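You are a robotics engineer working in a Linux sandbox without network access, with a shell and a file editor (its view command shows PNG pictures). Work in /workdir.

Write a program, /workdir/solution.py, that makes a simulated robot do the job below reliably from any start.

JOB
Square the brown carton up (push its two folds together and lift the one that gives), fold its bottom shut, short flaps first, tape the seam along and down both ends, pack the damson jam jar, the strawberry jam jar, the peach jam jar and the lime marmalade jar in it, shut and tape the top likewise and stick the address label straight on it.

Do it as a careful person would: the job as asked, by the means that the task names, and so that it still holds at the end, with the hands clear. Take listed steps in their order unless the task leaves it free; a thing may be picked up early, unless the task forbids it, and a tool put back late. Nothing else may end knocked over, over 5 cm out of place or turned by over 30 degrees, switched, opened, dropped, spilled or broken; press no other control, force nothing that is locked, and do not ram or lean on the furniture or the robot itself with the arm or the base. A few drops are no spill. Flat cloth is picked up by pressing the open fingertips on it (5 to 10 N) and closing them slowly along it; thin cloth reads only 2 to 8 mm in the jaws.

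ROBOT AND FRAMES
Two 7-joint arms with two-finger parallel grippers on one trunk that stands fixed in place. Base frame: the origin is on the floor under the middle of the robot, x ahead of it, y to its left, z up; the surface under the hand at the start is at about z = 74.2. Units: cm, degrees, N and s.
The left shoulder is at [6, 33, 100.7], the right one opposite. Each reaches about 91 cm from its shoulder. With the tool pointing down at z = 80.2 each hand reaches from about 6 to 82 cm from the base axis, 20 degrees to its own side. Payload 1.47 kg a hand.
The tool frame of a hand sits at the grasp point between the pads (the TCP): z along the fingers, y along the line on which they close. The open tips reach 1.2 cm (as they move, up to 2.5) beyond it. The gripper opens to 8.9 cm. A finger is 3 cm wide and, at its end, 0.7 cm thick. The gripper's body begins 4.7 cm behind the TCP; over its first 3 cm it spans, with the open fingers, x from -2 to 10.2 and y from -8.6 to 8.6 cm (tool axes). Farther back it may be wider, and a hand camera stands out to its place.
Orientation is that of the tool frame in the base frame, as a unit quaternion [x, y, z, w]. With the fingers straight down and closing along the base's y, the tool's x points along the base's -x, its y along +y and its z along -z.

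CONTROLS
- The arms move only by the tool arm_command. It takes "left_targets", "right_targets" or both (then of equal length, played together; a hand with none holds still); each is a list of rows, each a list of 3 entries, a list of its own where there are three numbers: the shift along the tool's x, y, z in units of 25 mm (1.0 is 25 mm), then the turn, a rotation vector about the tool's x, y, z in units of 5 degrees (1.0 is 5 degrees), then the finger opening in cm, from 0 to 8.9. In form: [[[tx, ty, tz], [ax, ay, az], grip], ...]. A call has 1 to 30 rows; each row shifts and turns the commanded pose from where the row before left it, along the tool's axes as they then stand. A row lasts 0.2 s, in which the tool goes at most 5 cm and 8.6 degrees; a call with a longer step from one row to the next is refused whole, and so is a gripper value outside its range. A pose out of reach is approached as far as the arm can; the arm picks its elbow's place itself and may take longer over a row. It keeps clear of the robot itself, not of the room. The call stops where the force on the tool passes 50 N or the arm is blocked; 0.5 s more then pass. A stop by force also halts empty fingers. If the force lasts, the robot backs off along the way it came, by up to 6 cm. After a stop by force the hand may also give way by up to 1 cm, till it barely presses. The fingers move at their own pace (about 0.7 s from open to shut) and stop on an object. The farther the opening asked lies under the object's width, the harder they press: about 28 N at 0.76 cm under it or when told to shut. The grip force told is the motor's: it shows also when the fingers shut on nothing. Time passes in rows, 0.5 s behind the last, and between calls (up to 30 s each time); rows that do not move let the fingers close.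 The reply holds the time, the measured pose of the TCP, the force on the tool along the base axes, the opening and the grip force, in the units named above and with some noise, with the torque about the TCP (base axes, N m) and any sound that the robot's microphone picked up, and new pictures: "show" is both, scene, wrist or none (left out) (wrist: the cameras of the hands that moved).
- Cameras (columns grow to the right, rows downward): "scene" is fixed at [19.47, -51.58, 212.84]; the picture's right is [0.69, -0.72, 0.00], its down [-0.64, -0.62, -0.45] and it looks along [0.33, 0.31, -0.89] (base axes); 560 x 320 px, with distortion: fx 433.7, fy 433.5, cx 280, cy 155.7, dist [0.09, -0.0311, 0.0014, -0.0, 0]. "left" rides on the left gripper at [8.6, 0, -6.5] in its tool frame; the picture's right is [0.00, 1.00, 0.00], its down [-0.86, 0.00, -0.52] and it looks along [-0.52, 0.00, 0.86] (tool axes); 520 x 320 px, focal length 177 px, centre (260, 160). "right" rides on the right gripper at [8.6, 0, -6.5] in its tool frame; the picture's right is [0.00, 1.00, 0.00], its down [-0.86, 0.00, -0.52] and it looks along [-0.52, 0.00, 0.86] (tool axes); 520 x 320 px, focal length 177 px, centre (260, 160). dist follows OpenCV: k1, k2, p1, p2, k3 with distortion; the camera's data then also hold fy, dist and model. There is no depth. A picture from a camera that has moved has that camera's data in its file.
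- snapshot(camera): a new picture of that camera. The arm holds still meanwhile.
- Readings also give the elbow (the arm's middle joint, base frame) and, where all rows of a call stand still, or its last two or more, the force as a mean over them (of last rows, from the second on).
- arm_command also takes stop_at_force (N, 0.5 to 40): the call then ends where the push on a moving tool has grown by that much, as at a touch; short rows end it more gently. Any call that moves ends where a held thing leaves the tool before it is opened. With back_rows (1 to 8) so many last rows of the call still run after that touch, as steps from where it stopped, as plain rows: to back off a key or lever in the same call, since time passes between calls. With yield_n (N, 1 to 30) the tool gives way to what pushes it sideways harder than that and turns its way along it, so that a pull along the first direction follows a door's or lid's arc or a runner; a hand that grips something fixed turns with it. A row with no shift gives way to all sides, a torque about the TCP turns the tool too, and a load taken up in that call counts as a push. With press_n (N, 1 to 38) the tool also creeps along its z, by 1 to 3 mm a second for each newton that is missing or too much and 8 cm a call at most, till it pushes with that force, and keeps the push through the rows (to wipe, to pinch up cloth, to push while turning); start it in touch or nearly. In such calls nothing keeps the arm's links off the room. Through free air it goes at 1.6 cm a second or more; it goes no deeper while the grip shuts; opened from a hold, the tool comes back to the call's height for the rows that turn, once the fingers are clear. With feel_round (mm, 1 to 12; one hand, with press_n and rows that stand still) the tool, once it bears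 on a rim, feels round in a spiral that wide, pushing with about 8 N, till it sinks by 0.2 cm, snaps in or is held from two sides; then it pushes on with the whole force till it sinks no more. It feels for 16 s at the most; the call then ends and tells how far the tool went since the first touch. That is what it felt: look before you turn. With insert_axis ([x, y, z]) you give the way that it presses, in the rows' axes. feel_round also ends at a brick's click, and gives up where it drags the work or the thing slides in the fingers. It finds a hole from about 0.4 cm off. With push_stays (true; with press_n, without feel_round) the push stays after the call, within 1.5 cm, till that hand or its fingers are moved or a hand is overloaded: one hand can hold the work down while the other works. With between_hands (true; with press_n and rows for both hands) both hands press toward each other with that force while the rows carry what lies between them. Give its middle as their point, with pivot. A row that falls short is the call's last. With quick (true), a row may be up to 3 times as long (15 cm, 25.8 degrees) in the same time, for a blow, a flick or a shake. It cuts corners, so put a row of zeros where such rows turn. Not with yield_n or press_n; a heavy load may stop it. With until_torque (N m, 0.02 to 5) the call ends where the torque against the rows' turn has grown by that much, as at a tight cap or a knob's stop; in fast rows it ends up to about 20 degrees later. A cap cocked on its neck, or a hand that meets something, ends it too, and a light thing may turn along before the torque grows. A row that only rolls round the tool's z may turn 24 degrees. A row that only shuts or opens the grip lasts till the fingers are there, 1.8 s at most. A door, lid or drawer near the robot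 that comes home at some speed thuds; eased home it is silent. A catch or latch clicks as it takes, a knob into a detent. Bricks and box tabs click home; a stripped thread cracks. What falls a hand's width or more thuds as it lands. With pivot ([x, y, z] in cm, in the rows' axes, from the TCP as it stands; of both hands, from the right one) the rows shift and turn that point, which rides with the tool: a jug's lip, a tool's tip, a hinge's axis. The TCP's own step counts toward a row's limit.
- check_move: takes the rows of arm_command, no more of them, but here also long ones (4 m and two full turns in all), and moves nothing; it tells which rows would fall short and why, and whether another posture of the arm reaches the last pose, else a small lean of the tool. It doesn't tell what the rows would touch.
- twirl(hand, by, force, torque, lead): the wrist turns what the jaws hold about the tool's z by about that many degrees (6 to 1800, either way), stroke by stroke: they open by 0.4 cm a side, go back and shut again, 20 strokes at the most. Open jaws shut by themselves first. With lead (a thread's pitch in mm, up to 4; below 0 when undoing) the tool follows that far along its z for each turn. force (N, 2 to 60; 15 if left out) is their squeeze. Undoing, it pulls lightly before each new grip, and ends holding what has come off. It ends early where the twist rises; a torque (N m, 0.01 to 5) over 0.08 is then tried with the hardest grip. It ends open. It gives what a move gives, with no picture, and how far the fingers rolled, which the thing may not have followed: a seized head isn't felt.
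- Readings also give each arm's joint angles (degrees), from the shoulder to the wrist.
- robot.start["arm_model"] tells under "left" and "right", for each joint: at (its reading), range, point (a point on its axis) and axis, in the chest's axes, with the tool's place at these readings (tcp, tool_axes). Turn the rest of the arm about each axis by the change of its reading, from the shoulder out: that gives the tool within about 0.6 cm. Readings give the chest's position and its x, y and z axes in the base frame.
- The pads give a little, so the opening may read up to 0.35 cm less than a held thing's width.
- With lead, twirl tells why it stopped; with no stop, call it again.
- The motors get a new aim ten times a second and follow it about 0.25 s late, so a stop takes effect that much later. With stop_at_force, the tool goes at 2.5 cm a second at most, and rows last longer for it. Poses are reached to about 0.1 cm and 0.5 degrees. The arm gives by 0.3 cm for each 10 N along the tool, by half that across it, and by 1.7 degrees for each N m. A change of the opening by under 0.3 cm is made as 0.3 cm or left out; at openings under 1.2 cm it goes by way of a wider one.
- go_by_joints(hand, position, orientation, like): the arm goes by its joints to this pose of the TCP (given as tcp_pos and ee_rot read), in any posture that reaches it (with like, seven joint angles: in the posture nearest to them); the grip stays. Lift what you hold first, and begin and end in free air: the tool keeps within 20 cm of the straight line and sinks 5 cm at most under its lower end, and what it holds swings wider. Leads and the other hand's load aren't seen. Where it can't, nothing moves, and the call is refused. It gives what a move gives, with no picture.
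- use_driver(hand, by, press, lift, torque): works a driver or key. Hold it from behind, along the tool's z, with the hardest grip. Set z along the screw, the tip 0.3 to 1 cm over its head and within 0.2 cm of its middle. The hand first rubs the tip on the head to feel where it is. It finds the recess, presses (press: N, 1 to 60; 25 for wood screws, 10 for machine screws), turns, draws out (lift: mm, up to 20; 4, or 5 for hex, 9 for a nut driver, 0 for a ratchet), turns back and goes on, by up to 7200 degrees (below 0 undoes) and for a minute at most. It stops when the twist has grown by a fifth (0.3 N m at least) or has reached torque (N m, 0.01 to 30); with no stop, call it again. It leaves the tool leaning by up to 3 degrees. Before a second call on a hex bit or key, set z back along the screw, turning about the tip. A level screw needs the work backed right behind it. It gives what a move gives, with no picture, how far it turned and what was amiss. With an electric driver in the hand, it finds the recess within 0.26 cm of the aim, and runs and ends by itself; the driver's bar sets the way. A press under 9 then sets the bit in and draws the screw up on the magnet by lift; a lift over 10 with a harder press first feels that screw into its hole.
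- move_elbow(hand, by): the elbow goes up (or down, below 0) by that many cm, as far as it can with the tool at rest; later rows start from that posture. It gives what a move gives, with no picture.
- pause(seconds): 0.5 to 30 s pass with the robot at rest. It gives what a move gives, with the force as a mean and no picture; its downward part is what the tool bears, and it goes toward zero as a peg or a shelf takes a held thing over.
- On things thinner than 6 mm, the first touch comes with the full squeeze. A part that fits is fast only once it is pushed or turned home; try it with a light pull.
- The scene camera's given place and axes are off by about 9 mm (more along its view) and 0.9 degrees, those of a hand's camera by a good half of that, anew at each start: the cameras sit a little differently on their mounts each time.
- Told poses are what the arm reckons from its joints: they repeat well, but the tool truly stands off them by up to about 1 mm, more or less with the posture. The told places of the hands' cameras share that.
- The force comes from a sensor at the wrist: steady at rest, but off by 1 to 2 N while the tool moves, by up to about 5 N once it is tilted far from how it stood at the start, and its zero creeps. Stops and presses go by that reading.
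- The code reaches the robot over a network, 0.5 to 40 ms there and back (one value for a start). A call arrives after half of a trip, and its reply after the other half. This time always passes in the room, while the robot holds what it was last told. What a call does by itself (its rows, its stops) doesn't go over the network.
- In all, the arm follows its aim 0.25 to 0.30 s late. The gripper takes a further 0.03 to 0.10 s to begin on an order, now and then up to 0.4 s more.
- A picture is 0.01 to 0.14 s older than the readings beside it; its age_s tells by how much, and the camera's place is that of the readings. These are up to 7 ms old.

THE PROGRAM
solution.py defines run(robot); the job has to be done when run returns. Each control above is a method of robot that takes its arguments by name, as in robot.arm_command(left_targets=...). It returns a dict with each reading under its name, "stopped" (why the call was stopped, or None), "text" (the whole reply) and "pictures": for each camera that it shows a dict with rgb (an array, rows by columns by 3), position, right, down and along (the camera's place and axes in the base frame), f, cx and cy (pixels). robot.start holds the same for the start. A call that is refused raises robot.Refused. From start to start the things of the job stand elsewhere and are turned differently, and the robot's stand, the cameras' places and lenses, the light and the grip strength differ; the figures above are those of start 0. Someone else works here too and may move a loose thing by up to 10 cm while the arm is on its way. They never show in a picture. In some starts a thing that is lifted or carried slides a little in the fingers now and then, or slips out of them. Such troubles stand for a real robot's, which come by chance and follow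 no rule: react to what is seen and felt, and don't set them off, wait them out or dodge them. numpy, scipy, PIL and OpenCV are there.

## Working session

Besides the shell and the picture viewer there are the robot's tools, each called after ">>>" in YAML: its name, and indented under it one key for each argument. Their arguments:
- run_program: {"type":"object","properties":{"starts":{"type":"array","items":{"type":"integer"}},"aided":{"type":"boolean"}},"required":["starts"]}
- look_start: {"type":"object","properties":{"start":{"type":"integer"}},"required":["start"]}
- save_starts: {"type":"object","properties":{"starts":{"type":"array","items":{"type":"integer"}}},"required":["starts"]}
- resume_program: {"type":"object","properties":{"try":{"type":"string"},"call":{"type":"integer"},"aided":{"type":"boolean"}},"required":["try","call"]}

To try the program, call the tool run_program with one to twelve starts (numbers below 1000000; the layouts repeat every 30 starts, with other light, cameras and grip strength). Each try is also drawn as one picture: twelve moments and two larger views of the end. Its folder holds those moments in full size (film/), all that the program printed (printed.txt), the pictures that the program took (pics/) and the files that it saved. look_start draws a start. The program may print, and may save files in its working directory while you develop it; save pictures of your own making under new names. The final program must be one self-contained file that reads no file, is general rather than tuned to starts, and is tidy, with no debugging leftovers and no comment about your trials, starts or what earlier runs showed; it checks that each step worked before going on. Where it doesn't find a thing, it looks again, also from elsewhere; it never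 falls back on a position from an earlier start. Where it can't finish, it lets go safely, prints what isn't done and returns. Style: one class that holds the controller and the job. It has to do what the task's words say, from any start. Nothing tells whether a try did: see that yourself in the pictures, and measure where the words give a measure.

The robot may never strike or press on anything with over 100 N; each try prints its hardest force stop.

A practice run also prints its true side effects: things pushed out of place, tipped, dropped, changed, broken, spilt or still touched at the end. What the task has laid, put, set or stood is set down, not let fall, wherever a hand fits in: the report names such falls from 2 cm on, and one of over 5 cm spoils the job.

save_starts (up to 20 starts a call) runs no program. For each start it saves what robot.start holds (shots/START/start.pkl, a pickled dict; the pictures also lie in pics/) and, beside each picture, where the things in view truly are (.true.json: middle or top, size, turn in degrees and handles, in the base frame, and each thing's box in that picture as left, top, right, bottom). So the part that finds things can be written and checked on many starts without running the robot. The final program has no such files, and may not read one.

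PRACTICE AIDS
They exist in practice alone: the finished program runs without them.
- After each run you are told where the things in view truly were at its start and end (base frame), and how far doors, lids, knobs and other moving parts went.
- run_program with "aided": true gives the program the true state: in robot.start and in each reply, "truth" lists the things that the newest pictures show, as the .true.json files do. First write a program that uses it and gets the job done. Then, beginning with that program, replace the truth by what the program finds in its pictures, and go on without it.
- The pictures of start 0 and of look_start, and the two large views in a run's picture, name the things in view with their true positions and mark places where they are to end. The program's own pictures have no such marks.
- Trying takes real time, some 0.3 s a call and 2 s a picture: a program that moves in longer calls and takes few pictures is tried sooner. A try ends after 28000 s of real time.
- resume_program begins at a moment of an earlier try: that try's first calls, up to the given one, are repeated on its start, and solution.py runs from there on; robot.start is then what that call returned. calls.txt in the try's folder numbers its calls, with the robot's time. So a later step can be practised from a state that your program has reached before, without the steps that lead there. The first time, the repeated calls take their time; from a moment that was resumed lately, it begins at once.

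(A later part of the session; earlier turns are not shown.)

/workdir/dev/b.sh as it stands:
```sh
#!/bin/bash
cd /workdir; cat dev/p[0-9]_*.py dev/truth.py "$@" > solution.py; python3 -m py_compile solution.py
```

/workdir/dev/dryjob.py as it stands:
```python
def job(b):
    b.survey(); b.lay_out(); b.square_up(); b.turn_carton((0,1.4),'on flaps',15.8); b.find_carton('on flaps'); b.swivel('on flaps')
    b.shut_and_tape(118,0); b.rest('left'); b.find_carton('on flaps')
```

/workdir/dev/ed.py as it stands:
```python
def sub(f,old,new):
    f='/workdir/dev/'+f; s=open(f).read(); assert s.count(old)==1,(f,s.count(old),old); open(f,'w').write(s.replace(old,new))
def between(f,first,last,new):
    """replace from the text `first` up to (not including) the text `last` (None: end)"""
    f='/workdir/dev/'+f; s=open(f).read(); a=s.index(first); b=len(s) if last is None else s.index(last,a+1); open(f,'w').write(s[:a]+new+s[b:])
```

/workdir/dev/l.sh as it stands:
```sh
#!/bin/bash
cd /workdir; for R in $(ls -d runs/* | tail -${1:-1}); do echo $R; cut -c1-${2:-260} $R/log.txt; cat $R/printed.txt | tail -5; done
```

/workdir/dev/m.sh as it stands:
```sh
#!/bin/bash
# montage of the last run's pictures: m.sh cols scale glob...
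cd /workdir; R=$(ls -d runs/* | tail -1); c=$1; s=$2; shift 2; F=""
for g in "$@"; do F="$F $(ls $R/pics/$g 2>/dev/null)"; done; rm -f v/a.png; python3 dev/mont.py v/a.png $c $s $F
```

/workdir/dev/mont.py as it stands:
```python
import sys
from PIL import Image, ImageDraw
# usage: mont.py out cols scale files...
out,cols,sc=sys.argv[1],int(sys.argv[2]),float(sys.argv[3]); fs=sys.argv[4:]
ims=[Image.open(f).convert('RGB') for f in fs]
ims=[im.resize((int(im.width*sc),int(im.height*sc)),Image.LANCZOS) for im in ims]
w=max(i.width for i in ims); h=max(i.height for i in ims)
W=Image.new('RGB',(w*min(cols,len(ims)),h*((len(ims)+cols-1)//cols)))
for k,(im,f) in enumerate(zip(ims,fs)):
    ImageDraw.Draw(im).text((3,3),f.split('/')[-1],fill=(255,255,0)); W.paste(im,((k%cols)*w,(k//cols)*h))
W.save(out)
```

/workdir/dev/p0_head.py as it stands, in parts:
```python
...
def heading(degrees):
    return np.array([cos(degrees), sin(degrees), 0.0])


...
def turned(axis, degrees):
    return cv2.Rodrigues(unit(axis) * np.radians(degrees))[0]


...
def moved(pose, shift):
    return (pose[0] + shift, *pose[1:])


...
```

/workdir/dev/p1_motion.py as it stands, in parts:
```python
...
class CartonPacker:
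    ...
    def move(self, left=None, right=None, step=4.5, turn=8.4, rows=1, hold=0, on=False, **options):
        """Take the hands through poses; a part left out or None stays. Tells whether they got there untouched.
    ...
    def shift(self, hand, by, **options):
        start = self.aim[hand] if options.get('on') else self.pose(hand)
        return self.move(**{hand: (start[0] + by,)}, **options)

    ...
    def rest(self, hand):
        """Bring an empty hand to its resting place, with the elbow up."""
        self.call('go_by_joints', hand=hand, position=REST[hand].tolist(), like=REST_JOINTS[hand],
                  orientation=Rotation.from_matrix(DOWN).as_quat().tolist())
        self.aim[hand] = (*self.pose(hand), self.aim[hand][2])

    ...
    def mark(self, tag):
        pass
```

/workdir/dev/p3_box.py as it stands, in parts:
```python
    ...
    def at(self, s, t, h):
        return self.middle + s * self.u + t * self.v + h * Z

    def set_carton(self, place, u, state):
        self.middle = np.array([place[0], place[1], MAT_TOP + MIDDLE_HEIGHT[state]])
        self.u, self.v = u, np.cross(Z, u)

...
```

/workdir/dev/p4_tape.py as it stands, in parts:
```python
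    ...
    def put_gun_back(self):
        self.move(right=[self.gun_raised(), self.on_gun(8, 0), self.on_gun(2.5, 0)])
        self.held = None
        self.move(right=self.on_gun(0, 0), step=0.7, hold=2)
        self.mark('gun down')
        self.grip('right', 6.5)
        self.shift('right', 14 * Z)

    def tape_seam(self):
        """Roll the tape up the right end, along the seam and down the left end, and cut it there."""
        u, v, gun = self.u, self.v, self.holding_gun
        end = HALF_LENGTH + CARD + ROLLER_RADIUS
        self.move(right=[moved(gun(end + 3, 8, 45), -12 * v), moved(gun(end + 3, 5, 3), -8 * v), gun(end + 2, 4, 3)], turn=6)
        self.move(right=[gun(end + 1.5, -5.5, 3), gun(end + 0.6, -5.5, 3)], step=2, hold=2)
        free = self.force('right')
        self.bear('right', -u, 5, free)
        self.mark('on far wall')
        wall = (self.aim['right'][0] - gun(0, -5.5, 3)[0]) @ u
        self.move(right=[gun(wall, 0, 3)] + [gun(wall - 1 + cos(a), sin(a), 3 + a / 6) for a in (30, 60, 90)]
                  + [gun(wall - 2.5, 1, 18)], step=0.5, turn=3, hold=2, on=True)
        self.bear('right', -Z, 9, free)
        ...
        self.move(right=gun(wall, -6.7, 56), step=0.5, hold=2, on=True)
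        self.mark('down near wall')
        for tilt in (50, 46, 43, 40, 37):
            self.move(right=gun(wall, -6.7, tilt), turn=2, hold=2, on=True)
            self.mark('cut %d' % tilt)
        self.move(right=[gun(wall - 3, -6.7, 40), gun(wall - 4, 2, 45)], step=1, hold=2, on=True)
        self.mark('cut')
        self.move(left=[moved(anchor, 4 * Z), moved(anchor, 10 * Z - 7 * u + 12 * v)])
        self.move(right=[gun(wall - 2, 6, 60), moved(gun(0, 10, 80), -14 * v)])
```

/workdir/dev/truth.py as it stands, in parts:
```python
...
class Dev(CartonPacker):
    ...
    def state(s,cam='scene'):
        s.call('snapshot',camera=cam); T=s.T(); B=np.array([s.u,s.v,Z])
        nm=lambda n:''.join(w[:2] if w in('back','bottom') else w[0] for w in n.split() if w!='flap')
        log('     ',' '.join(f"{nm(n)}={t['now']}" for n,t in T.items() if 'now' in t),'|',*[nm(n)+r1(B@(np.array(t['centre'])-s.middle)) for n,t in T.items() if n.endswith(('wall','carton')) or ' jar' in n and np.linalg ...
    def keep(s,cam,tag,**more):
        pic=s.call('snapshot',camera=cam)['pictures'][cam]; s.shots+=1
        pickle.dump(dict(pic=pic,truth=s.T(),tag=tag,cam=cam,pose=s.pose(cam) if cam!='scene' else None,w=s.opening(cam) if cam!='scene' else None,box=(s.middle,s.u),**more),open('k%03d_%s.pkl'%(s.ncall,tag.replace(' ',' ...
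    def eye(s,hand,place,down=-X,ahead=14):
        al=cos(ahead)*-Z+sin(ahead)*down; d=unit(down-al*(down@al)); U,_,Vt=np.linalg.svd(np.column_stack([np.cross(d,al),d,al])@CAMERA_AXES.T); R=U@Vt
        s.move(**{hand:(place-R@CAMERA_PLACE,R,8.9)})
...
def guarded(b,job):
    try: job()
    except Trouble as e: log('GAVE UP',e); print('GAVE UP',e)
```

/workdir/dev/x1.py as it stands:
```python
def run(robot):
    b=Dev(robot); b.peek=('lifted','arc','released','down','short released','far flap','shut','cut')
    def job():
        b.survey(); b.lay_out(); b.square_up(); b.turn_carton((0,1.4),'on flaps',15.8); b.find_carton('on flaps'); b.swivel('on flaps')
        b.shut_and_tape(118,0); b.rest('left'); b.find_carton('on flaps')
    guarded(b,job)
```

```bash
cd /workdir; python3 - <<'E'
exec(open('dev/ed.py').read())
sub('p4_tape.py',"self.move(right=[moved(gun(end + 3, 8, 45), -12 * v), moved(gun(end + 3, 5, 3), -8 * v), gun(end + 2, 4, 3)], turn=6)","self.move(right=[gun(end + 8, 7, 40), gun(end + 3, 4, 3)], turn=6)")
sub('p4_tape.py',"self.move(right=[gun(wall - 2, 6, 60), moved(gun(0, 10, 80), -14 * v)])","self.move(right=[gun(wall - 2, 7, 55), gun(end + 8, 9, 70)])")
E
export OMP_NUM_THREADS=1; python3 dev/dry.py | cut -c1-170; dev/b.sh dev/x1.py
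```

```text
floor | L table | n=30 20:-1.3 28:-1.3 9:-1.2 15:-1.2 19:-1.1
floor | R table | n=30 17:-0.7 7:-0.7 2:-0.7 18:-0.7 16:-0.7
lifted | L table | n=30 20:-1.2 28:-1.2 9:-1.1 15:-1.1 19:-1.0
lifted | R table | n=30 6:-0.6 29:-0.6 1:-0.6 25:-0.6 14:-0.6
eased | L table | n=30 20:-1.2 28:-1.2 9:-1.1 15:-1.1 19:-1.0
arc | L table | n=30 20:-1.4 28:-1.3 9:-1.3 15:-1.3 19:-1.2
clamped | L strawberry | n=6 24:-2.1 0:-1.5 5:-1.3 29:-1.0 13:-0.4
far flap | arms | n=29 26:-1.0 21:-1.0 24:-1.0 27:-1.0 12:-1.0
near ready | arms | n=29 24:-0.4 27:-0.4 26:-0.4 25:-0.4 10:-0.4
near flap | arms | n=29 26:-1.1 10:-1.1 6:-1.1 24:-1.1 27:-1.1
near held | arms | n=29 25:-0.8 6:-0.8 10:-0.8 24:-0.8 27:-0.8
half way | arms | n=30 25:-1.2 6:-1.2 10:-1.2 27:-1.2 24:-1.2
anchored | arms | n=30 15:-3.2 9:-3.2 28:-2.9 20:-2.9 19:-2.0
over edge | arms | n=30 15:-3.3 9:-3.3 28:-2.7 20:-2.7 11:-2.5
down near wall | R J6 | n=23 29:-1.0 8:-1.0 5:-1.0 11:-1.0 17:-1.0
cut 50 | R J6 | n=20 29:-1.0 8:-0.6 5:-0.6 11:-0.6 17:-0.6
cut | arms | n=30 21:-3.3 26:-3.2 15:-3.2 9:-3.2 12:-3.2
clamped | L peach | n=4 6:-1.9 18:-0.4 23:-0.3 1:-0.2
near edge | L reach | n=18 9:-11.4 15:-11.4 28:-10.6 20:-10.5 19:-8.3
anchored | L reach | n=18 9:-10.8 15:-10.8 28:-10.0 20:-9.9 19:-7.8
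gun down | L ik | n=18 9:-10.4 15:-10.4 28:-10.0 20:-9.7 19:-7.5
gun down | L reach | n=18 9:-12.5 15:-12.5 28:-11.8 20:-11.7 19:-9.5
near edge | L ik | n=16 9:-9.1 15:-9.1 28:-8.6 20:-8.4 19:-6.2
down near wall | arms | n=15 15:-2.4 9:-2.4 28:-2.1 20:-2.0 11:-1.6
dragged | R board | n=2 11:-3.7 3:-3.0
anchored | L ik | n=14 9:-8.9 15:-8.9 28:-8.4 20:-8.2 19:-6.0
cut 43 | arms | n=11 15:-2.9 9:-2.9 28:-2.6 20:-2.6 19:-1.3
cut 40 | arms | n=12 15:-3.0 9:-3.0 28:-2.8 20:-2.8 19:-1.7
cut 37 | arms | n=12 15:-3.2 9:-3.2 28:-2.7 20:-2.7 19:-1.9
cut 46 | arms | n=9 15:-2.6 9:-2.5 28:-2.3 20:-2.2 19:-0.8
near edge | arms | n=4 9:-1.2 15:-1.2 28:-0.5 20:-0.5
cut 50 | arms | n=4 15:-1.8 9:-1.8 28:-1.6 20:-1.5
gun down | arms | n=6 9:-2.3 15:-2.2 28:-1.6 20:-1.4 11:-0.2
floor | L strawberry | n=2 18:-0.8 12:-0.1
lifted | L strawberry | n=2 18:-0.8 12:-0.1
eased | L strawberry | n=2 18:-0.8 12:-0.1
arc | L strawberry | n=2 18:-1.0 12:-0.1
short ready | R reach | n=4 19:-7.8 22:-2.8 13:-1.7 20:-1.0
floor | L peach | n=1 18:-2.7
lifted | L peach | n=1 18:-2.6
eased | L peach | n=1 18:-2.6
arc | L peach | n=1 18:-2.6
turned | L reach | n=1 19:-1.3
turned | R reach | n=1 19:-1.6
down | L reach | n=1 19:-1.1
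down | R reach | n=1 19:-1.3
look on flaps | L reach | n=1 19:-0.8
look on flaps | R reach | n=2 19:-1.9 20:-0.9
short ready | R ik | n=3 20:-16.5 19:-5.0 22:-0.4
short over | R ik | n=2 20:-42.1 19:-1.2
short over | R reach | n=1 19:-3.4
short released | R ik | n=2 20:-40.4 19:-0.8
short released | R reach | n=1 19:-3.1
shorts held | R ik | n=2 20:-47.7 19:-0.0
shorts held | R reach | n=1 19:-2.1
gun gripped | R reach | n=3 19:-1.8 20:-1.4 28:-0.4
gun level | R reach | n=1 19:-0.2
gun down | R reach | n=1 19:-0.2
short ready | R J4 | n=1 20:-1.0
short over | R J4 | n=1 20:-1.0
short over | R table | n=1 20:-5.9
short released | R J4 | n=1 20:-1.0
short released | R table | n=1 20:-3.3
shorts held | R J4 | n=1 20:-1.0
shorts held | R table | n=1 20:-3.3
near ready | R ik | n=1 20:-69.2
near ready | R J2 | n=1 20:-1.0
near ready | R J4 | n=1 20:-1.0
near ready | R J7 | n=1 20:-1.0
near ready | R table | n=1 20:-3.5
near flap | R ik | n=1 20:-68.2
near flap | R J2 | n=1 20:-1.0
near flap | R J4 | n=1 20:-1.0
near flap | R J7 | n=1 20:-1.0
near flap | R table | n=1 20:-6.1
near held | R ik | n=1 20:-67.3
near held | R J2 | n=1 20:-1.0
near held | R J4 | n=1 20:-1.0
near held | R J7 | n=1 20:-1.0
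near held | R table | n=1 20:-8.3
shut | R ik | n=1 20:-68.4
shut | R J2 | n=1 20:-1.0
shut | R J4 | n=1 20:-1.0
shut | R J7 | n=1 20:-1.0
shut | R table | n=1 20:-5.3
clamped | L damson | n=2 25:-0.4 28:-0.1
clamped | L lime | n=2 29:-0.4 26:-0.4
down near wall | R ik | n=1 29:-0.8
cut 50 | R ik | n=1 29:-0.3
cut 46 | R J6 | n=1 29:-0.3
cut | R J6 | n=1 29:-0.3
```

>>> run_program:
  starts: [0]
  aided: true

```text
start 0: the program ran to its end; ended at 238 s after 116 calls; force stops 0; side effects: jam carton back bottom is still touched; jp gun is still touched; picture: runs/040_start0/film.png
truly, at the start (base frame, cm): brown carton middle [60.0, -11.0, 74.4], turned -90.0 degrees; damson jam jar middle [53.1, 16.0, 77.1], turned -117.0 degrees; brown carton inside top [56.0, -11.0, 81.5], turned -90.0 degrees; strawberry jam jar middle [47.0, 5.7, 77.2], turned 133.0 degrees; peach jam jar middle [49.5, 25.4, 77.1], turned 138.0 degrees; lime marmalade jar middle [63.3, 19.9, 77.1], turned 174.0 degrees; address label middle [71.0, 13.0, 81.5], turned -90.0 degrees; brown carton left bottom flap middle [52.3, -8.0, 75.0], turned to 0.0 degrees (shut 90.0, open 0.0); brown carton front bottom flap middle [51.9, -11.0, 74.4], turned to 0.0 degrees (shut 90.0, open 0.0); brown carton back bottom flap middle [51.9, -25.0, 75.3], turned to 0.0 degrees (shut 90.0, open 0.0); brown carton left wall middle [60.0, -8.0, 75.0], turned to 2.0 degrees (shut 90.0, open 0.0); brown carton back wall middle [60.0, -25.0, 75.3], turned to 178.0 degrees (shut 90.0, open 0.0); brown carton left top flap middle [67.7, -8.0, 75.0], turned to 0.0 degrees (shut 90.0, open 0.0); brown carton front top flap middle [68.1, -11.0, 74.4], turned to 0.0 degrees (shut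 90.0, open 0.0); brown carton back top flap middle [68.1, -25.0, 75.3], turned to 0.0 degrees (shut 90.0, open 0.0)
truly, at the end (base frame, cm): brown carton middle [52.7, -26.0, 85.8], turned -54.0 degrees; damson jam jar middle [53.1, 16.0, 77.1], turned -117.0 degrees; brown carton inside top [58.5, -21.8, 89.8], turned -54.0 degrees; strawberry jam jar middle [47.0, 5.7, 77.2], turned 133.0 degrees; peach jam jar middle [49.5, 25.4, 77.1], turned 138.0 degrees; lime marmalade jar middle [63.3, 19.9, 77.1], turned 174.0 degrees; address label middle [71.0, 13.0, 81.5], turned -90.0 degrees; brown carton back bottom flap middle [61.5, -19.8, 90.4], turned to 90.3 degrees (shut 90.0, open 0.0); brown carton front bottom flap middle [55.6, -23.9, 90.4], turned to 90.3 degrees (shut 90.0, open 0.0); brown carton right bottom flap middle [62.5, -27.2, 90.0], turned to 90.0 degrees (shut 90.0, open 0.0); red tape gun middle [48.3, -3.8, 104.3], turned -16.0 degrees; brown carton left bottom flap middle [54.6, -16.6, 90.0], turned to 90.0 degrees (shut 90.0, open 0.0); brown carton back wall middle [64.4, -17.7, 85.8], turned to 91.0 degrees (shut 90.0, open 0.0); brown carton left wall middle [52.5, -13.7, 85.8], turned to 89.0 degrees (shut 90.0, open 0.0); brown carton back top flap middle [64.5, -17.6, 77.7], turned to -1.9 degrees (shut 90.0, open 0.0); brown carton front top flap middle [52.9, -25.9, 77.7], turned to 3.4 degrees (shut 90.0, open 0.0)
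truly, parts that move: brown carton left bottom flap turns from 90 (shut) to 0 (open) degrees: 0 at the start, 0 to 100.6 on the way, 90 at the end; brown carton front bottom flap turns from 90 (shut) to 0 (open) degrees: 0 at the start, 0 to 90.3 on the way, 90.3 at the end; brown carton back bottom flap turns from 90 (shut) to 0 (open) degrees: 0 at the start, -0.3 to 90.3 on the way, 90.3 at the end; brown carton left wall turns from 90 (shut) to 0 (open) degrees: 2 at the start, 2 to 135 on the way, 89 at the end; brown carton back wall turns from 90 (shut) to 0 (open) degrees: 178 at the start, 45 to 178 on the way, 91 at the end; brown carton left top flap turns from 90 (shut) to 0 (open) degrees: 0 at the start, 0 to 0 on the way, 0 at the end; brown carton front top flap turns from 90 (shut) to 0 (open) degrees: 0 at the start, 0 to 4.7 on the way, 3.4 at the end; brown carton back top flap turns from 90 (shut) to 0 (open) degrees: 0 at the start, -2.8 to 1.4 on the way, -1.9 at the end
GAVE UP a hand could not reach its place
```

```bash
cd /workdir; dev/l.sh 1 230
```

```text
runs/040_start0
mat [60.8,-17.7,74.2] [32.4,44.7,0.0]
6 found flat [60.0,-18.0,81.5] -90.0 off [0.0,0.0,0.0] 0.0 back=178.0 left=2.0
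10 dragged L[-42.0,-20.0,35.9] F[0.0,0.1,0.1] w8.9 [4,-23,7,114,3,89,11] R[3.3,-3.1,6.0] F[-0.0,-0.4,-0.4] w7.0 [0,20,13,115,-6,44,17]
12 found flat [57.6,-20.6,81.5] -90.0 off [0.6,0.8,0.0] 0.0 back=178.0 left=2.0
17 floor L[-19.0,0.1,-0.5] F[0.1,-0.0,0.1] w0.0 [19,41,15,94,-5,40,33] R[18.7,0.1,-0.6] F[0.2,0.1,0.3] w0.0 [-7,26,1,117,-6,35,-1]
21 lifted L[-17.7,0.7,-0.4] F[-21.7,-1.5,6.6] w0.0 [21,44,13,89,-6,44,36] R[17.3,0.1,3.7] F[17.8,0.2,4.3] w0.0 [-5,21,1,116,-6,41,1]
      lw=19.7 lt=0.0 lbo=0.0 baw=160.3 ft=0.0 fbo=0.1 bat=0.0 babo=0.0 | bc[-7.3,0.4,-0.3] lw[-10.8,0.5,2.3] baw[5.9,0.2,4.8] -91.0
23 eased L[-17.7,0.4,-0.5] F[-8.0,0.9,3.1] w0.0 [21,43,14,91,-5,42,35] R[17.5,0.1,3.5] F[7.1,0.3,0.4] w0.0 [-6,21,1,117,-5,41,0]
24 arc L[-10.4,0.3,-0.4] F[-5.7,-0.9,2.8] w0.0 [-2,55,42,98,12,19,8] R[11.7,0.6,12.8] F[2.7,-0.3,7.9] w0.0 [-7,13,7,111,3,54,-3]
      lw=90.8 lt=0.0 lbo=0.0 baw=89.3 bat=0.0 babo=0.0 ft=0.0 fbo=0.1 | bc[0.4,0.4,-0.2] lw[-9.8,0.3,7.2] baw[0.5,0.4,14.2] -90.0
27 over L[-24.0,0.1,23.5] F[0.2,-0.2,0.5] w0.0 [-33,21,56,105,26,51,4] R[2.0,0.4,9.7] F[1.3,-0.8,2.0] w0.0 [16,25,6,101,-30,67,37]
29 released L[-24.0,0.1,23.5] F[0.1,-0.2,0.5] w0.0 [-33,21,56,105,26,51,4] R[9.3,0.4,25.1] F[0.3,-0.2,-0.4] w0.0 [2,9,6,96,-10,76,10]
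      baw=88.9 bat=0.0 babo=0.0 rw=91.1 rt=-0.0 rbo=-0.0 lw=91.1 lt=0.0 lbo=0.0 | bc[-1.3,0.1,-0.3] baw[-1.6,0.1,14.0] rw[8.7,0.2,6.8] lw[-11.6,0.0,6.8] -89.0
32 found lying [57.7,-19.1,81.6] -89.4 off [-0.3,0.2,0.0] 0.6 back=88.9 left=91.1 right=91.1
35 clamped L[-10.4,0.9,1.2] F[-9.6,0.1,1.5] w0.0 [-25,94,72,124,-6,-49,-69] R[10.6,0.6,1.3] F[11.1,1.1,0.3] w0.0 [12,31,-36,133,108,87,-139]
36 turned L[-10.6,1.4,3.7] F[-10.6,-0.5,0.0] w0.0 [-13,40,39,92,34,57,7] R[10.5,1.2,3.7] F[11.3,0.0,0.2] w0.0 [15,37,-35,90,60,99,-24]
38 down L[-10.5,1.3,-0.6] F[-13.2,-1.2,3.8] w0.0 [-12,44,38,93,35,53,4] R[10.5,1.3,-0.6] F[11.6,0.3,7.4] w0.0 [14,41,-33,91,61,96,-27]
      rw=87.9 lw=87.9 rbo=-0.0 lbo=0.0 rt=-0.0 lt=0.0 baw=92.1 babo=0.0 bat=0.5 | bc[-0.2,-7.3,0.0] rw[10.1,0.0,0.0] lw[-10.3,-0.3,0.0] baw[0.0,7.0,0.0] -89.0
45 found on flaps [56.6,-13.0,85.8] -88.3 off [-0.4,0.0,0.0] 1.7 left=87.4 right=87.4 back=92.6
47 pinched L[-37.4,-15.5,23.7] F[-0.3,0.1,0.1] w0.0 [5,-23,7,114,2,89,12] R[0.0,-7.2,7.6] F[0.4,-0.8,0.0] w0.4 [2,2,22,115,0,62,113]
52 found on flaps [59.0,-21.8,85.8] -54.2 off [-0.0,-0.1,0.0] -0.2 left=87.3 back=92.7 right=87.3
53 short ready L[-13.4,-0.0,9.0] F[0.0,0.2,0.2] w0.0 [24,9,21,123,23,8,-31] R[13.3,0.0,8.9] F[0.3,-0.6,-0.3] w0.0 [-6,27,9,79,-4,73,57]
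54 short over L[-5.6,0.1,4.8] F[2.5,1.2,4.0] w0.0 [32,26,14,108,11,5,-22] R[5.4,0.2,3.5] F[-1.3,-1.0,5.7] w0.0 [-1,21,10,98,-4,61,64]
57 short released L[-14.4,6.0,17.2] F[0.1,0.4,0.1] w0.0 [17,3,19,115,25,24,-37] R[6.5,0.0,15.8] F[0.4,-0.5,0.7] w0.0 [-1,19,9,80,-3,80,62]
      rbo=63.4 babo=0.0 fbo=0.1 lbo=59.7 rw=88.1 lw=88.1 baw=91.9 rt=-0.0 lt=0.0 | bc[-0.8,-7.3,0.0] rw[9.6,-0.2,0.0] lw[-10.7,-0.0,0.0] baw[-0.2,7.0,0.0] -55.0
60 shorts held L[-13.2,7.2,13.1] F[0.5,0.1,0.2] w4.0 [13,9,27,116,107,10,-118] R[0.0,-2.3,4.3] F[-0.1,0.7,3.3] w7.6 [8,12,2,110,0,57,155]
62 pinched L[-7.0,7.1,9.5] F[0.9,0.1,0.7] w0.4 [19,24,25,101,112,5,-127] R[0.0,-2.4,4.2] F[-0.2,0.6,3.1] w7.6 [8,12,2,110,0,57,155]
63 far flap L[-7.0,3.0,7.6] F[-0.3,-0.8,2.8] w0.4 [110,61,-73,106,174,15,-173] R[0.0,-2.4,4.2] F[0.2,0.7,2.7] w7.6 [8,12,2,110,0,57,155]
      lbo=89.9 fbo=0.1 babo=55.2 rbo=90.0 lw=88.0 baw=92.0 rw=88.0 ft=0.1 lt=0.0 | bc[-0.8,-7.3,0.0] lw[-10.7,-0.0,0.0] baw[-0.2,7.1,0.0] rw[9.8,-0.1,0.0] -54.0
66 near ready L[-7.0,3.1,7.6] F[-0.5,-0.3,4.4] w0.4 [110,62,-73,105,174,14,-172] R[-2.0,-10.7,9.2] F[0.7,-0.1,0.1] w0.0 [5,-22,-1,145,20,36,133]
67 near flap L[-7.2,3.4,7.6] F[0.3,3.0,2.6] w0.4 [110,62,-74,105,174,14,-172] R[-1.9,-2.4,6.8] F[1.9,-2.7,4.6] w0.0 [7,-5,2,134,21,29,137]
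68 near held L[-7.1,3.3,7.6] F[0.9,2.4,2.9] w0.4 [110,62,-73,105,174,14,-172] R[4.6,-2.1,5.8] F[0.9,-1.4,7.9] w0.0 [5,1,-2,127,25,31,127]
72 over L[-4.9,0.1,10.9] F[0.0,0.2,1.2] w8.9 [80,29,-39,101,82,18,-73] R[4.6,-2.0,5.7] F[0.7,0.1,6.0] w0.0 [5,2,-2,127,25,31,127]
73 hold L[-5.0,-0.1,6.2] F[1.0,1.0,6.9] w3.6 [78,31,-34,102,95,16,-86] R[4.5,-2.1,5.5] F[0.9,-0.9,3.6] w0.0 [5,2,-2,127,25,31,127]
76 shut L[-5.0,-0.1,6.0] F[-4.1,-0.4,19.2] w3.6 [77,31,-34,102,97,16,-88] R[4.5,-12.2,17.3] F[0.4,-0.0,-0.1] w0.0 [0,-20,-6,130,17,52,129]
      lbo=90.0 fbo=90.3 babo=90.3 lw=89.0 baw=91.0 rbo=90.0 lt=0.0 ft=1.1 rw=89.0 | bc[-0.3,-7.0,0.0] lw[-10.6,-0.1,0.0] baw[-0.5,7.4,0.0] rw[9.8,0.5,0.0] -52.0
gun [63.4,-48.3,76.9] 4.7 5.0
83 gun gripped L[-5.0,-0.0,6.0] F[-3.2,0.1,18.7] w3.6 [77,31,-34,102,97,16,-88] R[23.5,-16.3,-11.3] F[0.7,-1.7,1.3] w2.2 [-13,33,-4,106,4,40,-25]
   sag 1.1 roller [18.23  3.25  0.41]
85 gun level L[-4.9,-0.1,6.0] F[-3.4,-0.0,19.0] w3.6 [79,31,-36,102,98,16,-88] R[33.4,-9.1,11.0] F[0.9,1.1,-4.8] w2.2 [-52,51,43,120,-3,-70,59] roller[42.5,-25.0,2.6]
93 on far wall L[-4.9,-0.0,6.0] F[-3.4,-0.0,18.9] w3.6 [79,31,-36,102,98,16,-88] R[13.1,2.4,17.8] F[5.6,1.5,-3.8] w2.2 [-84,83,88,133,-18,-13,108] roller[11.1,0.0,-5.5]
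  ~~ 94 ['heard: rip']
  ~~ 96 ['heard: rip']
97 on top L[-4.9,-0.0,6.0] F[-2.3,0.2,18.6] w3.6 [79,31,-36,102,98,16,-88] R[5.5,2.4,24.3] F[0.7,1.0,5.6] w2.2 [-85,66,93,141,-20,-24,113] roller[8.0,0.1,1.1]
  ~~ 98 ['heard: rip, rip']
98 half way L[-4.9,-0.0,6.0] F[-2.2,0.1,18.6] w3.6 [79,31,-36,102,98,16,-88] R[0.1,2.4,24.3] F[2.5,0.9,4.0] w2.2 [-83,59,95,148,-15,-33,114] roller[2.8,0.1,1.0]
  ~~ 100 ['heard: rip, rip, rip, rip']
101 near edge L[-5.5,12.3,7.7] F[0.1,-0.2,0.6] w0.0 [36,51,-30,63,79,80,-105] R[-20.3,2.2,20.1] F[1.5,1.0,0.4] w2.2 [-43,30,84,159,4,-74,98] roller[-8.4,0.0,0.9]
  ~~ 102 ['heard: rip']
104 anchored L[1.8,1.3,6.6] F[9.5,3.9,7.8] w0.0 [48,54,-30,60,84,69,-100] R[-19.6,1.8,19.4] F[13.7,-12.5,-6.2] w2.3 [-45,30,84,160,3,-73,97] roller[-7.4,-0.8,0.5]
  ~~ 105 ['heard: rip']
105 over edge L[1.8,0.7,6.0] F[-0.2,1.8,10.5] w0.0 [48,53,-29,63,85,68,-102] R[-25.7,2.3,16.1] F[-0.2,1.0,-4.2] w2.2 [-16,36,68,155,10,-86,88] roller[-12.2,0.1,-1.4]
109 on near wall L[1.9,0.6,5.9] F[2.6,1.6,10.1] w0.0 [48,53,-29,63,85,68,-102] R[-25.4,2.3,16.1] F[-3.4,1.2,-3.6] w2.2 [-18,36,68,156,8,-86,89] roller[-11.9,0.1,-1.5]
  ~~ 110 ['heard: snap']
110 down near wall L[1.9,0.6,6.0] F[3.2,1.3,10.1] w0.0 [48,53,-29,63,85,68,-102] R[-24.9,2.4,11.4] F[-3.4,0.8,-3.6] w2.2 [-11,47,58,153,1,-93,86] roller[-11.9,0.2,-6.7]
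111 cut 50 L[1.9,0.5,6.0] F[3.0,1.3,10.0] w0.0 [48,53,-29,63,85,68,-102] R[-23.5,2.3,12.7] F[-2.4,1.8,-5.1] w2.2 [-17,45,62,155,0,-89,92] roller[-11.9,0.1,-6.7]
112 cut 46 L[1.9,0.5,6.0] F[3.6,1.4,9.8] w0.0 [48,53,-29,63,85,68,-102] R[-22.7,2.3,13.6] F[-6.1,1.2,-2.0] w2.2 [-22,43,65,156,0,-87,96] roller[-12.0,0.2,-6.5]
113 cut 43 L[1.9,0.5,6.0] F[4.0,1.2,9.7] w0.0 [48,53,-29,63,85,68,-102] R[-22.0,2.4,14.2] F[-6.7,0.8,-0.1] w2.2 [-25,43,66,156,-1,-85,99] roller[-12.2,0.3,-6.5]
114 cut 40 L[1.9,0.4,5.9] F[7.8,2.0,9.6] w0.0 [48,54,-29,62,85,69,-102] R[-21.4,2.3,14.8] F[-9.8,0.2,-0.2] w2.2 [-29,42,69,157,-2,-83,101] roller[-12.4,0.3,-6.4]
115 cut 37 L[1.9,0.4,5.9] F[14.8,5.0,9.4] w0.0 [47,55,-29,59,84,70,-101] R[-21.0,2.2,15.2] F[-14.5,-1.6,-1.2] w2.2 [-32,42,70,158,-4,-80,104] roller[-12.7,0.2,-6.4]
  !! 116  ['right hand out of reach, approached as far as the arm can: row 12 (row 12: the arm would meet the other arm; short by 0.7 cm and 0.0 degrees)'] [[48, 53, -29, 63, 85, 68, -102], [-32, 31, 87, 156, 16, -78, 100]]
GAVE UP a hand could not reach its place
GAVE UP a hand could not reach its place
```

```bash
cd /workdir; cat > dev/x2.py <<'E'
def run(robot):
    b=Dev(robot); b.mat=np.array([60.8,-17.7,74.2]); b.set_carton([59,-21.8],heading(-54.2),'on flaps'); u,v=b.u,b.v
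    b.gun_axes=turned(Y,-1.1); b.roller=np.array([18.23,3.25,0.41]); b.gun_home=(np.array([63.4,-48.3,76.9]),4.7); gun=b.holding_gun
    def job():
        b.move(right=gun(-15,-6.5,45),step=1); b.mark('off'); b.keep('right','a')
        b.shift('left',5*Z); b.shift('left',8*Z+10*v-8*u); b.rest('left')
        b.move(right=[gun(-15,7,55),gun(20,9,70)]); b.keep('right','b'); b.put_gun_back(); b.rest('right')
        b.eye('left',b.at(-24,0,14),down=-u,ahead=-50); b.keep('left','c'); b.rest('left')
        b.eye('right',b.at(0,0,24),down=-v); b.keep('right','d')
        b.eye('right',b.at(22,-3,16),down=-v,ahead=0); b.keep('right','e'); b.state()
    guarded(b,job)
E
dev/b.sh dev/x2.py
```

```text
(no output)
```

>>> resume_program:
  try: "040_start0"
  call: 115
  aided: true

```text
start 0: the program ran to its end; ended at 274 s after 21 calls; force stops 0; side effects: none; picture: runs/041_start0/film.png
truly, at the start (base frame, cm): brown carton middle [60.0, -11.0, 74.4], turned -90.0 degrees; damson jam jar middle [53.1, 16.0, 77.1], turned -117.0 degrees; brown carton inside top [56.0, -11.0, 81.5], turned -90.0 degrees; strawberry jam jar middle [47.0, 5.7, 77.2], turned 133.0 degrees; peach jam jar middle [49.5, 25.4, 77.1], turned 138.0 degrees; lime marmalade jar middle [63.3, 19.9, 77.1], turned 174.0 degrees; address label middle [71.0, 13.0, 81.5], turned -90.0 degrees; brown carton left bottom flap middle [52.3, -8.0, 75.0], turned to 0.0 degrees (shut 90.0, open 0.0); brown carton front bottom flap middle [51.9, -11.0, 74.4], turned to 0.0 degrees (shut 90.0, open 0.0); brown carton back bottom flap middle [51.9, -25.0, 75.3], turned to 0.0 degrees (shut 90.0, open 0.0); brown carton left wall middle [60.0, -8.0, 75.0], turned to 2.0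 degrees (shut 90.0, open 0.0); brown carton back wall middle [60.0, -25.0, 75.3], turned to 178.0 degrees (shut 90.0, open 0.0); brown carton left top flap middle [67.7, -8.0, 75.0], turned to 0.0 degrees (shut 90.0, open 0.0); brown carton front top flap middle [68.1, -11.0, 74.4], turned to 0.0 degrees (shut 90.0, open 0.0); brown carton back top flap middle [68.1, -25.0, 75.3], turned to 0.0 degrees (shut 90.0, open 0.0)
truly, at the end (base frame, cm): brown carton middle [52.6, -25.9, 85.8], turned -54.0 degrees; damson jam jar middle [53.1, 16.0, 77.1], turned -117.0 degrees; brown carton inside top [58.4, -21.7, 89.8], turned -54.0 degrees; strawberry jam jar middle [47.0, 5.7, 77.2], turned 133.0 degrees; peach jam jar middle [49.5, 25.4, 77.1], turned 138.0 degrees; lime marmalade jar middle [63.3, 19.9, 77.1], turned 174.0 degrees; address label middle [71.0, 13.0, 81.5], turned -90.0 degrees; brown carton right wall middle [64.5, -29.9, 85.8], turned to 89.0 degrees (shut 90.0, open 0.0); red tape gun middle [63.7, -48.2, 76.9], turned 5.0 degrees; brown carton right bottom flap middle [62.4, -27.0, 90.0], turned to 90.0 degrees (shut 90.0, open 0.0); brown carton right top flap middle [64.5, -30.0, 78.1], turned to -0.0 degrees (shut 90.0, open 0.0); brown carton front bottom flap middle [55.5, -23.8, 90.4], turned to 90.3 degrees (shut 90.0, open 0.0); brown carton back bottom flap middle [61.4, -19.7, 90.4], turned to 90.3 degrees (shut 90.0, open 0.0); brown carton front top flap middle [52.7, -25.8, 77.7], turned to 1.6 degrees (shut 90.0, open 0.0); carton leaflet middle [91.4, -38.0, 87.3], turned -90.0 degrees; brown carton back wall middle [64.3, -17.6, 85.8], turned to 91.0 degrees (shut 90.0, open 0.0)
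truly, parts that move: brown carton left bottom flap turns from 90 (shut) to 0 (open) degrees: 0 at the start, 0 to 100.6 on the way, 90 at the end; brown carton front bottom flap turns from 90 (shut) to 0 (open) degrees: 0 at the start, 0 to 90.3 on the way, 90.3 at the end; brown carton back bottom flap turns from 90 (shut) to 0 (open) degrees: 0 at the start, -0.3 to 90.3 on the way, 90.3 at the end; brown carton left wall turns from 90 (shut) to 0 (open) degrees: 2 at the start, 2 to 135 on the way, 89 at the end; brown carton back wall turns from 90 (shut) to 0 (open) degrees: 178 at the start, 45 to 178 on the way, 91 at the end; brown carton left top flap turns from 90 (shut) to 0 (open) degrees: 0 at the start, 0 to 0 on the way, 0 at the end; brown carton front top flap turns from 90 (shut) to 0 (open) degrees: 0 at the start, -0.2 to 4.7 on the way, 1.6 at the end; brown carton back top flap turns from 90 (shut) to 0 (open) degrees: 0 at the start, -2.8 to 2 on the way, -1.2 at the end
```

```bash
cd /workdir; dev/l.sh 1 230; ls runs/041*/pics/*.png; dev/m.sh 2 1.5 '*_right.png' '*_left.png'
```

```text
runs/041_start0
1 off L[1.8,0.4,6.0] F[2.6,0.3,10.1] w0.0 [48,53,-29,63,85,68,-102] R[-24.2,2.8,13.4] F[1.3,1.3,-3.9] w2.2 [-13,46,65,153,8,-92,94] roller[-13.7,-0.2,-6.7]
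10 gun down L[-48.3,11.3,23.7] F[0.0,0.6,0.4] w0.0 [7,-23,5,114,2,88,12] R[23.6,-16.2,-11.0] F[-1.4,-1.6,5.3] w2.2 [0,34,-19,105,16,42,-34] roller[35.7,-2.2,-13.9]
      rw=89.0 rbo=90.0 rt=-0.0 fbo=90.3 babo=90.3 ft=1.6 baw=91.0 | bc[-0.4,-7.6,0.0] rw[9.8,-0.3,0.0] baw[-0.3,6.8,0.0] -54.0
runs/041_start0/pics/145_right.png
runs/041_start0/pics/151_right.png
runs/041_start0/pics/160_left.png
runs/041_start0/pics/163_right.png
runs/041_start0/pics/166_right.png
runs/041_start0/pics/167_scene.png
```

```bash
cd /workdir; R=runs/041_start0/pics; python3 dev/mont.py v/a.png 2 1.5 $R/145_right.png $R/160_left.png $R/163_right.png $R/166_right.png
```

```text
(no output)
```

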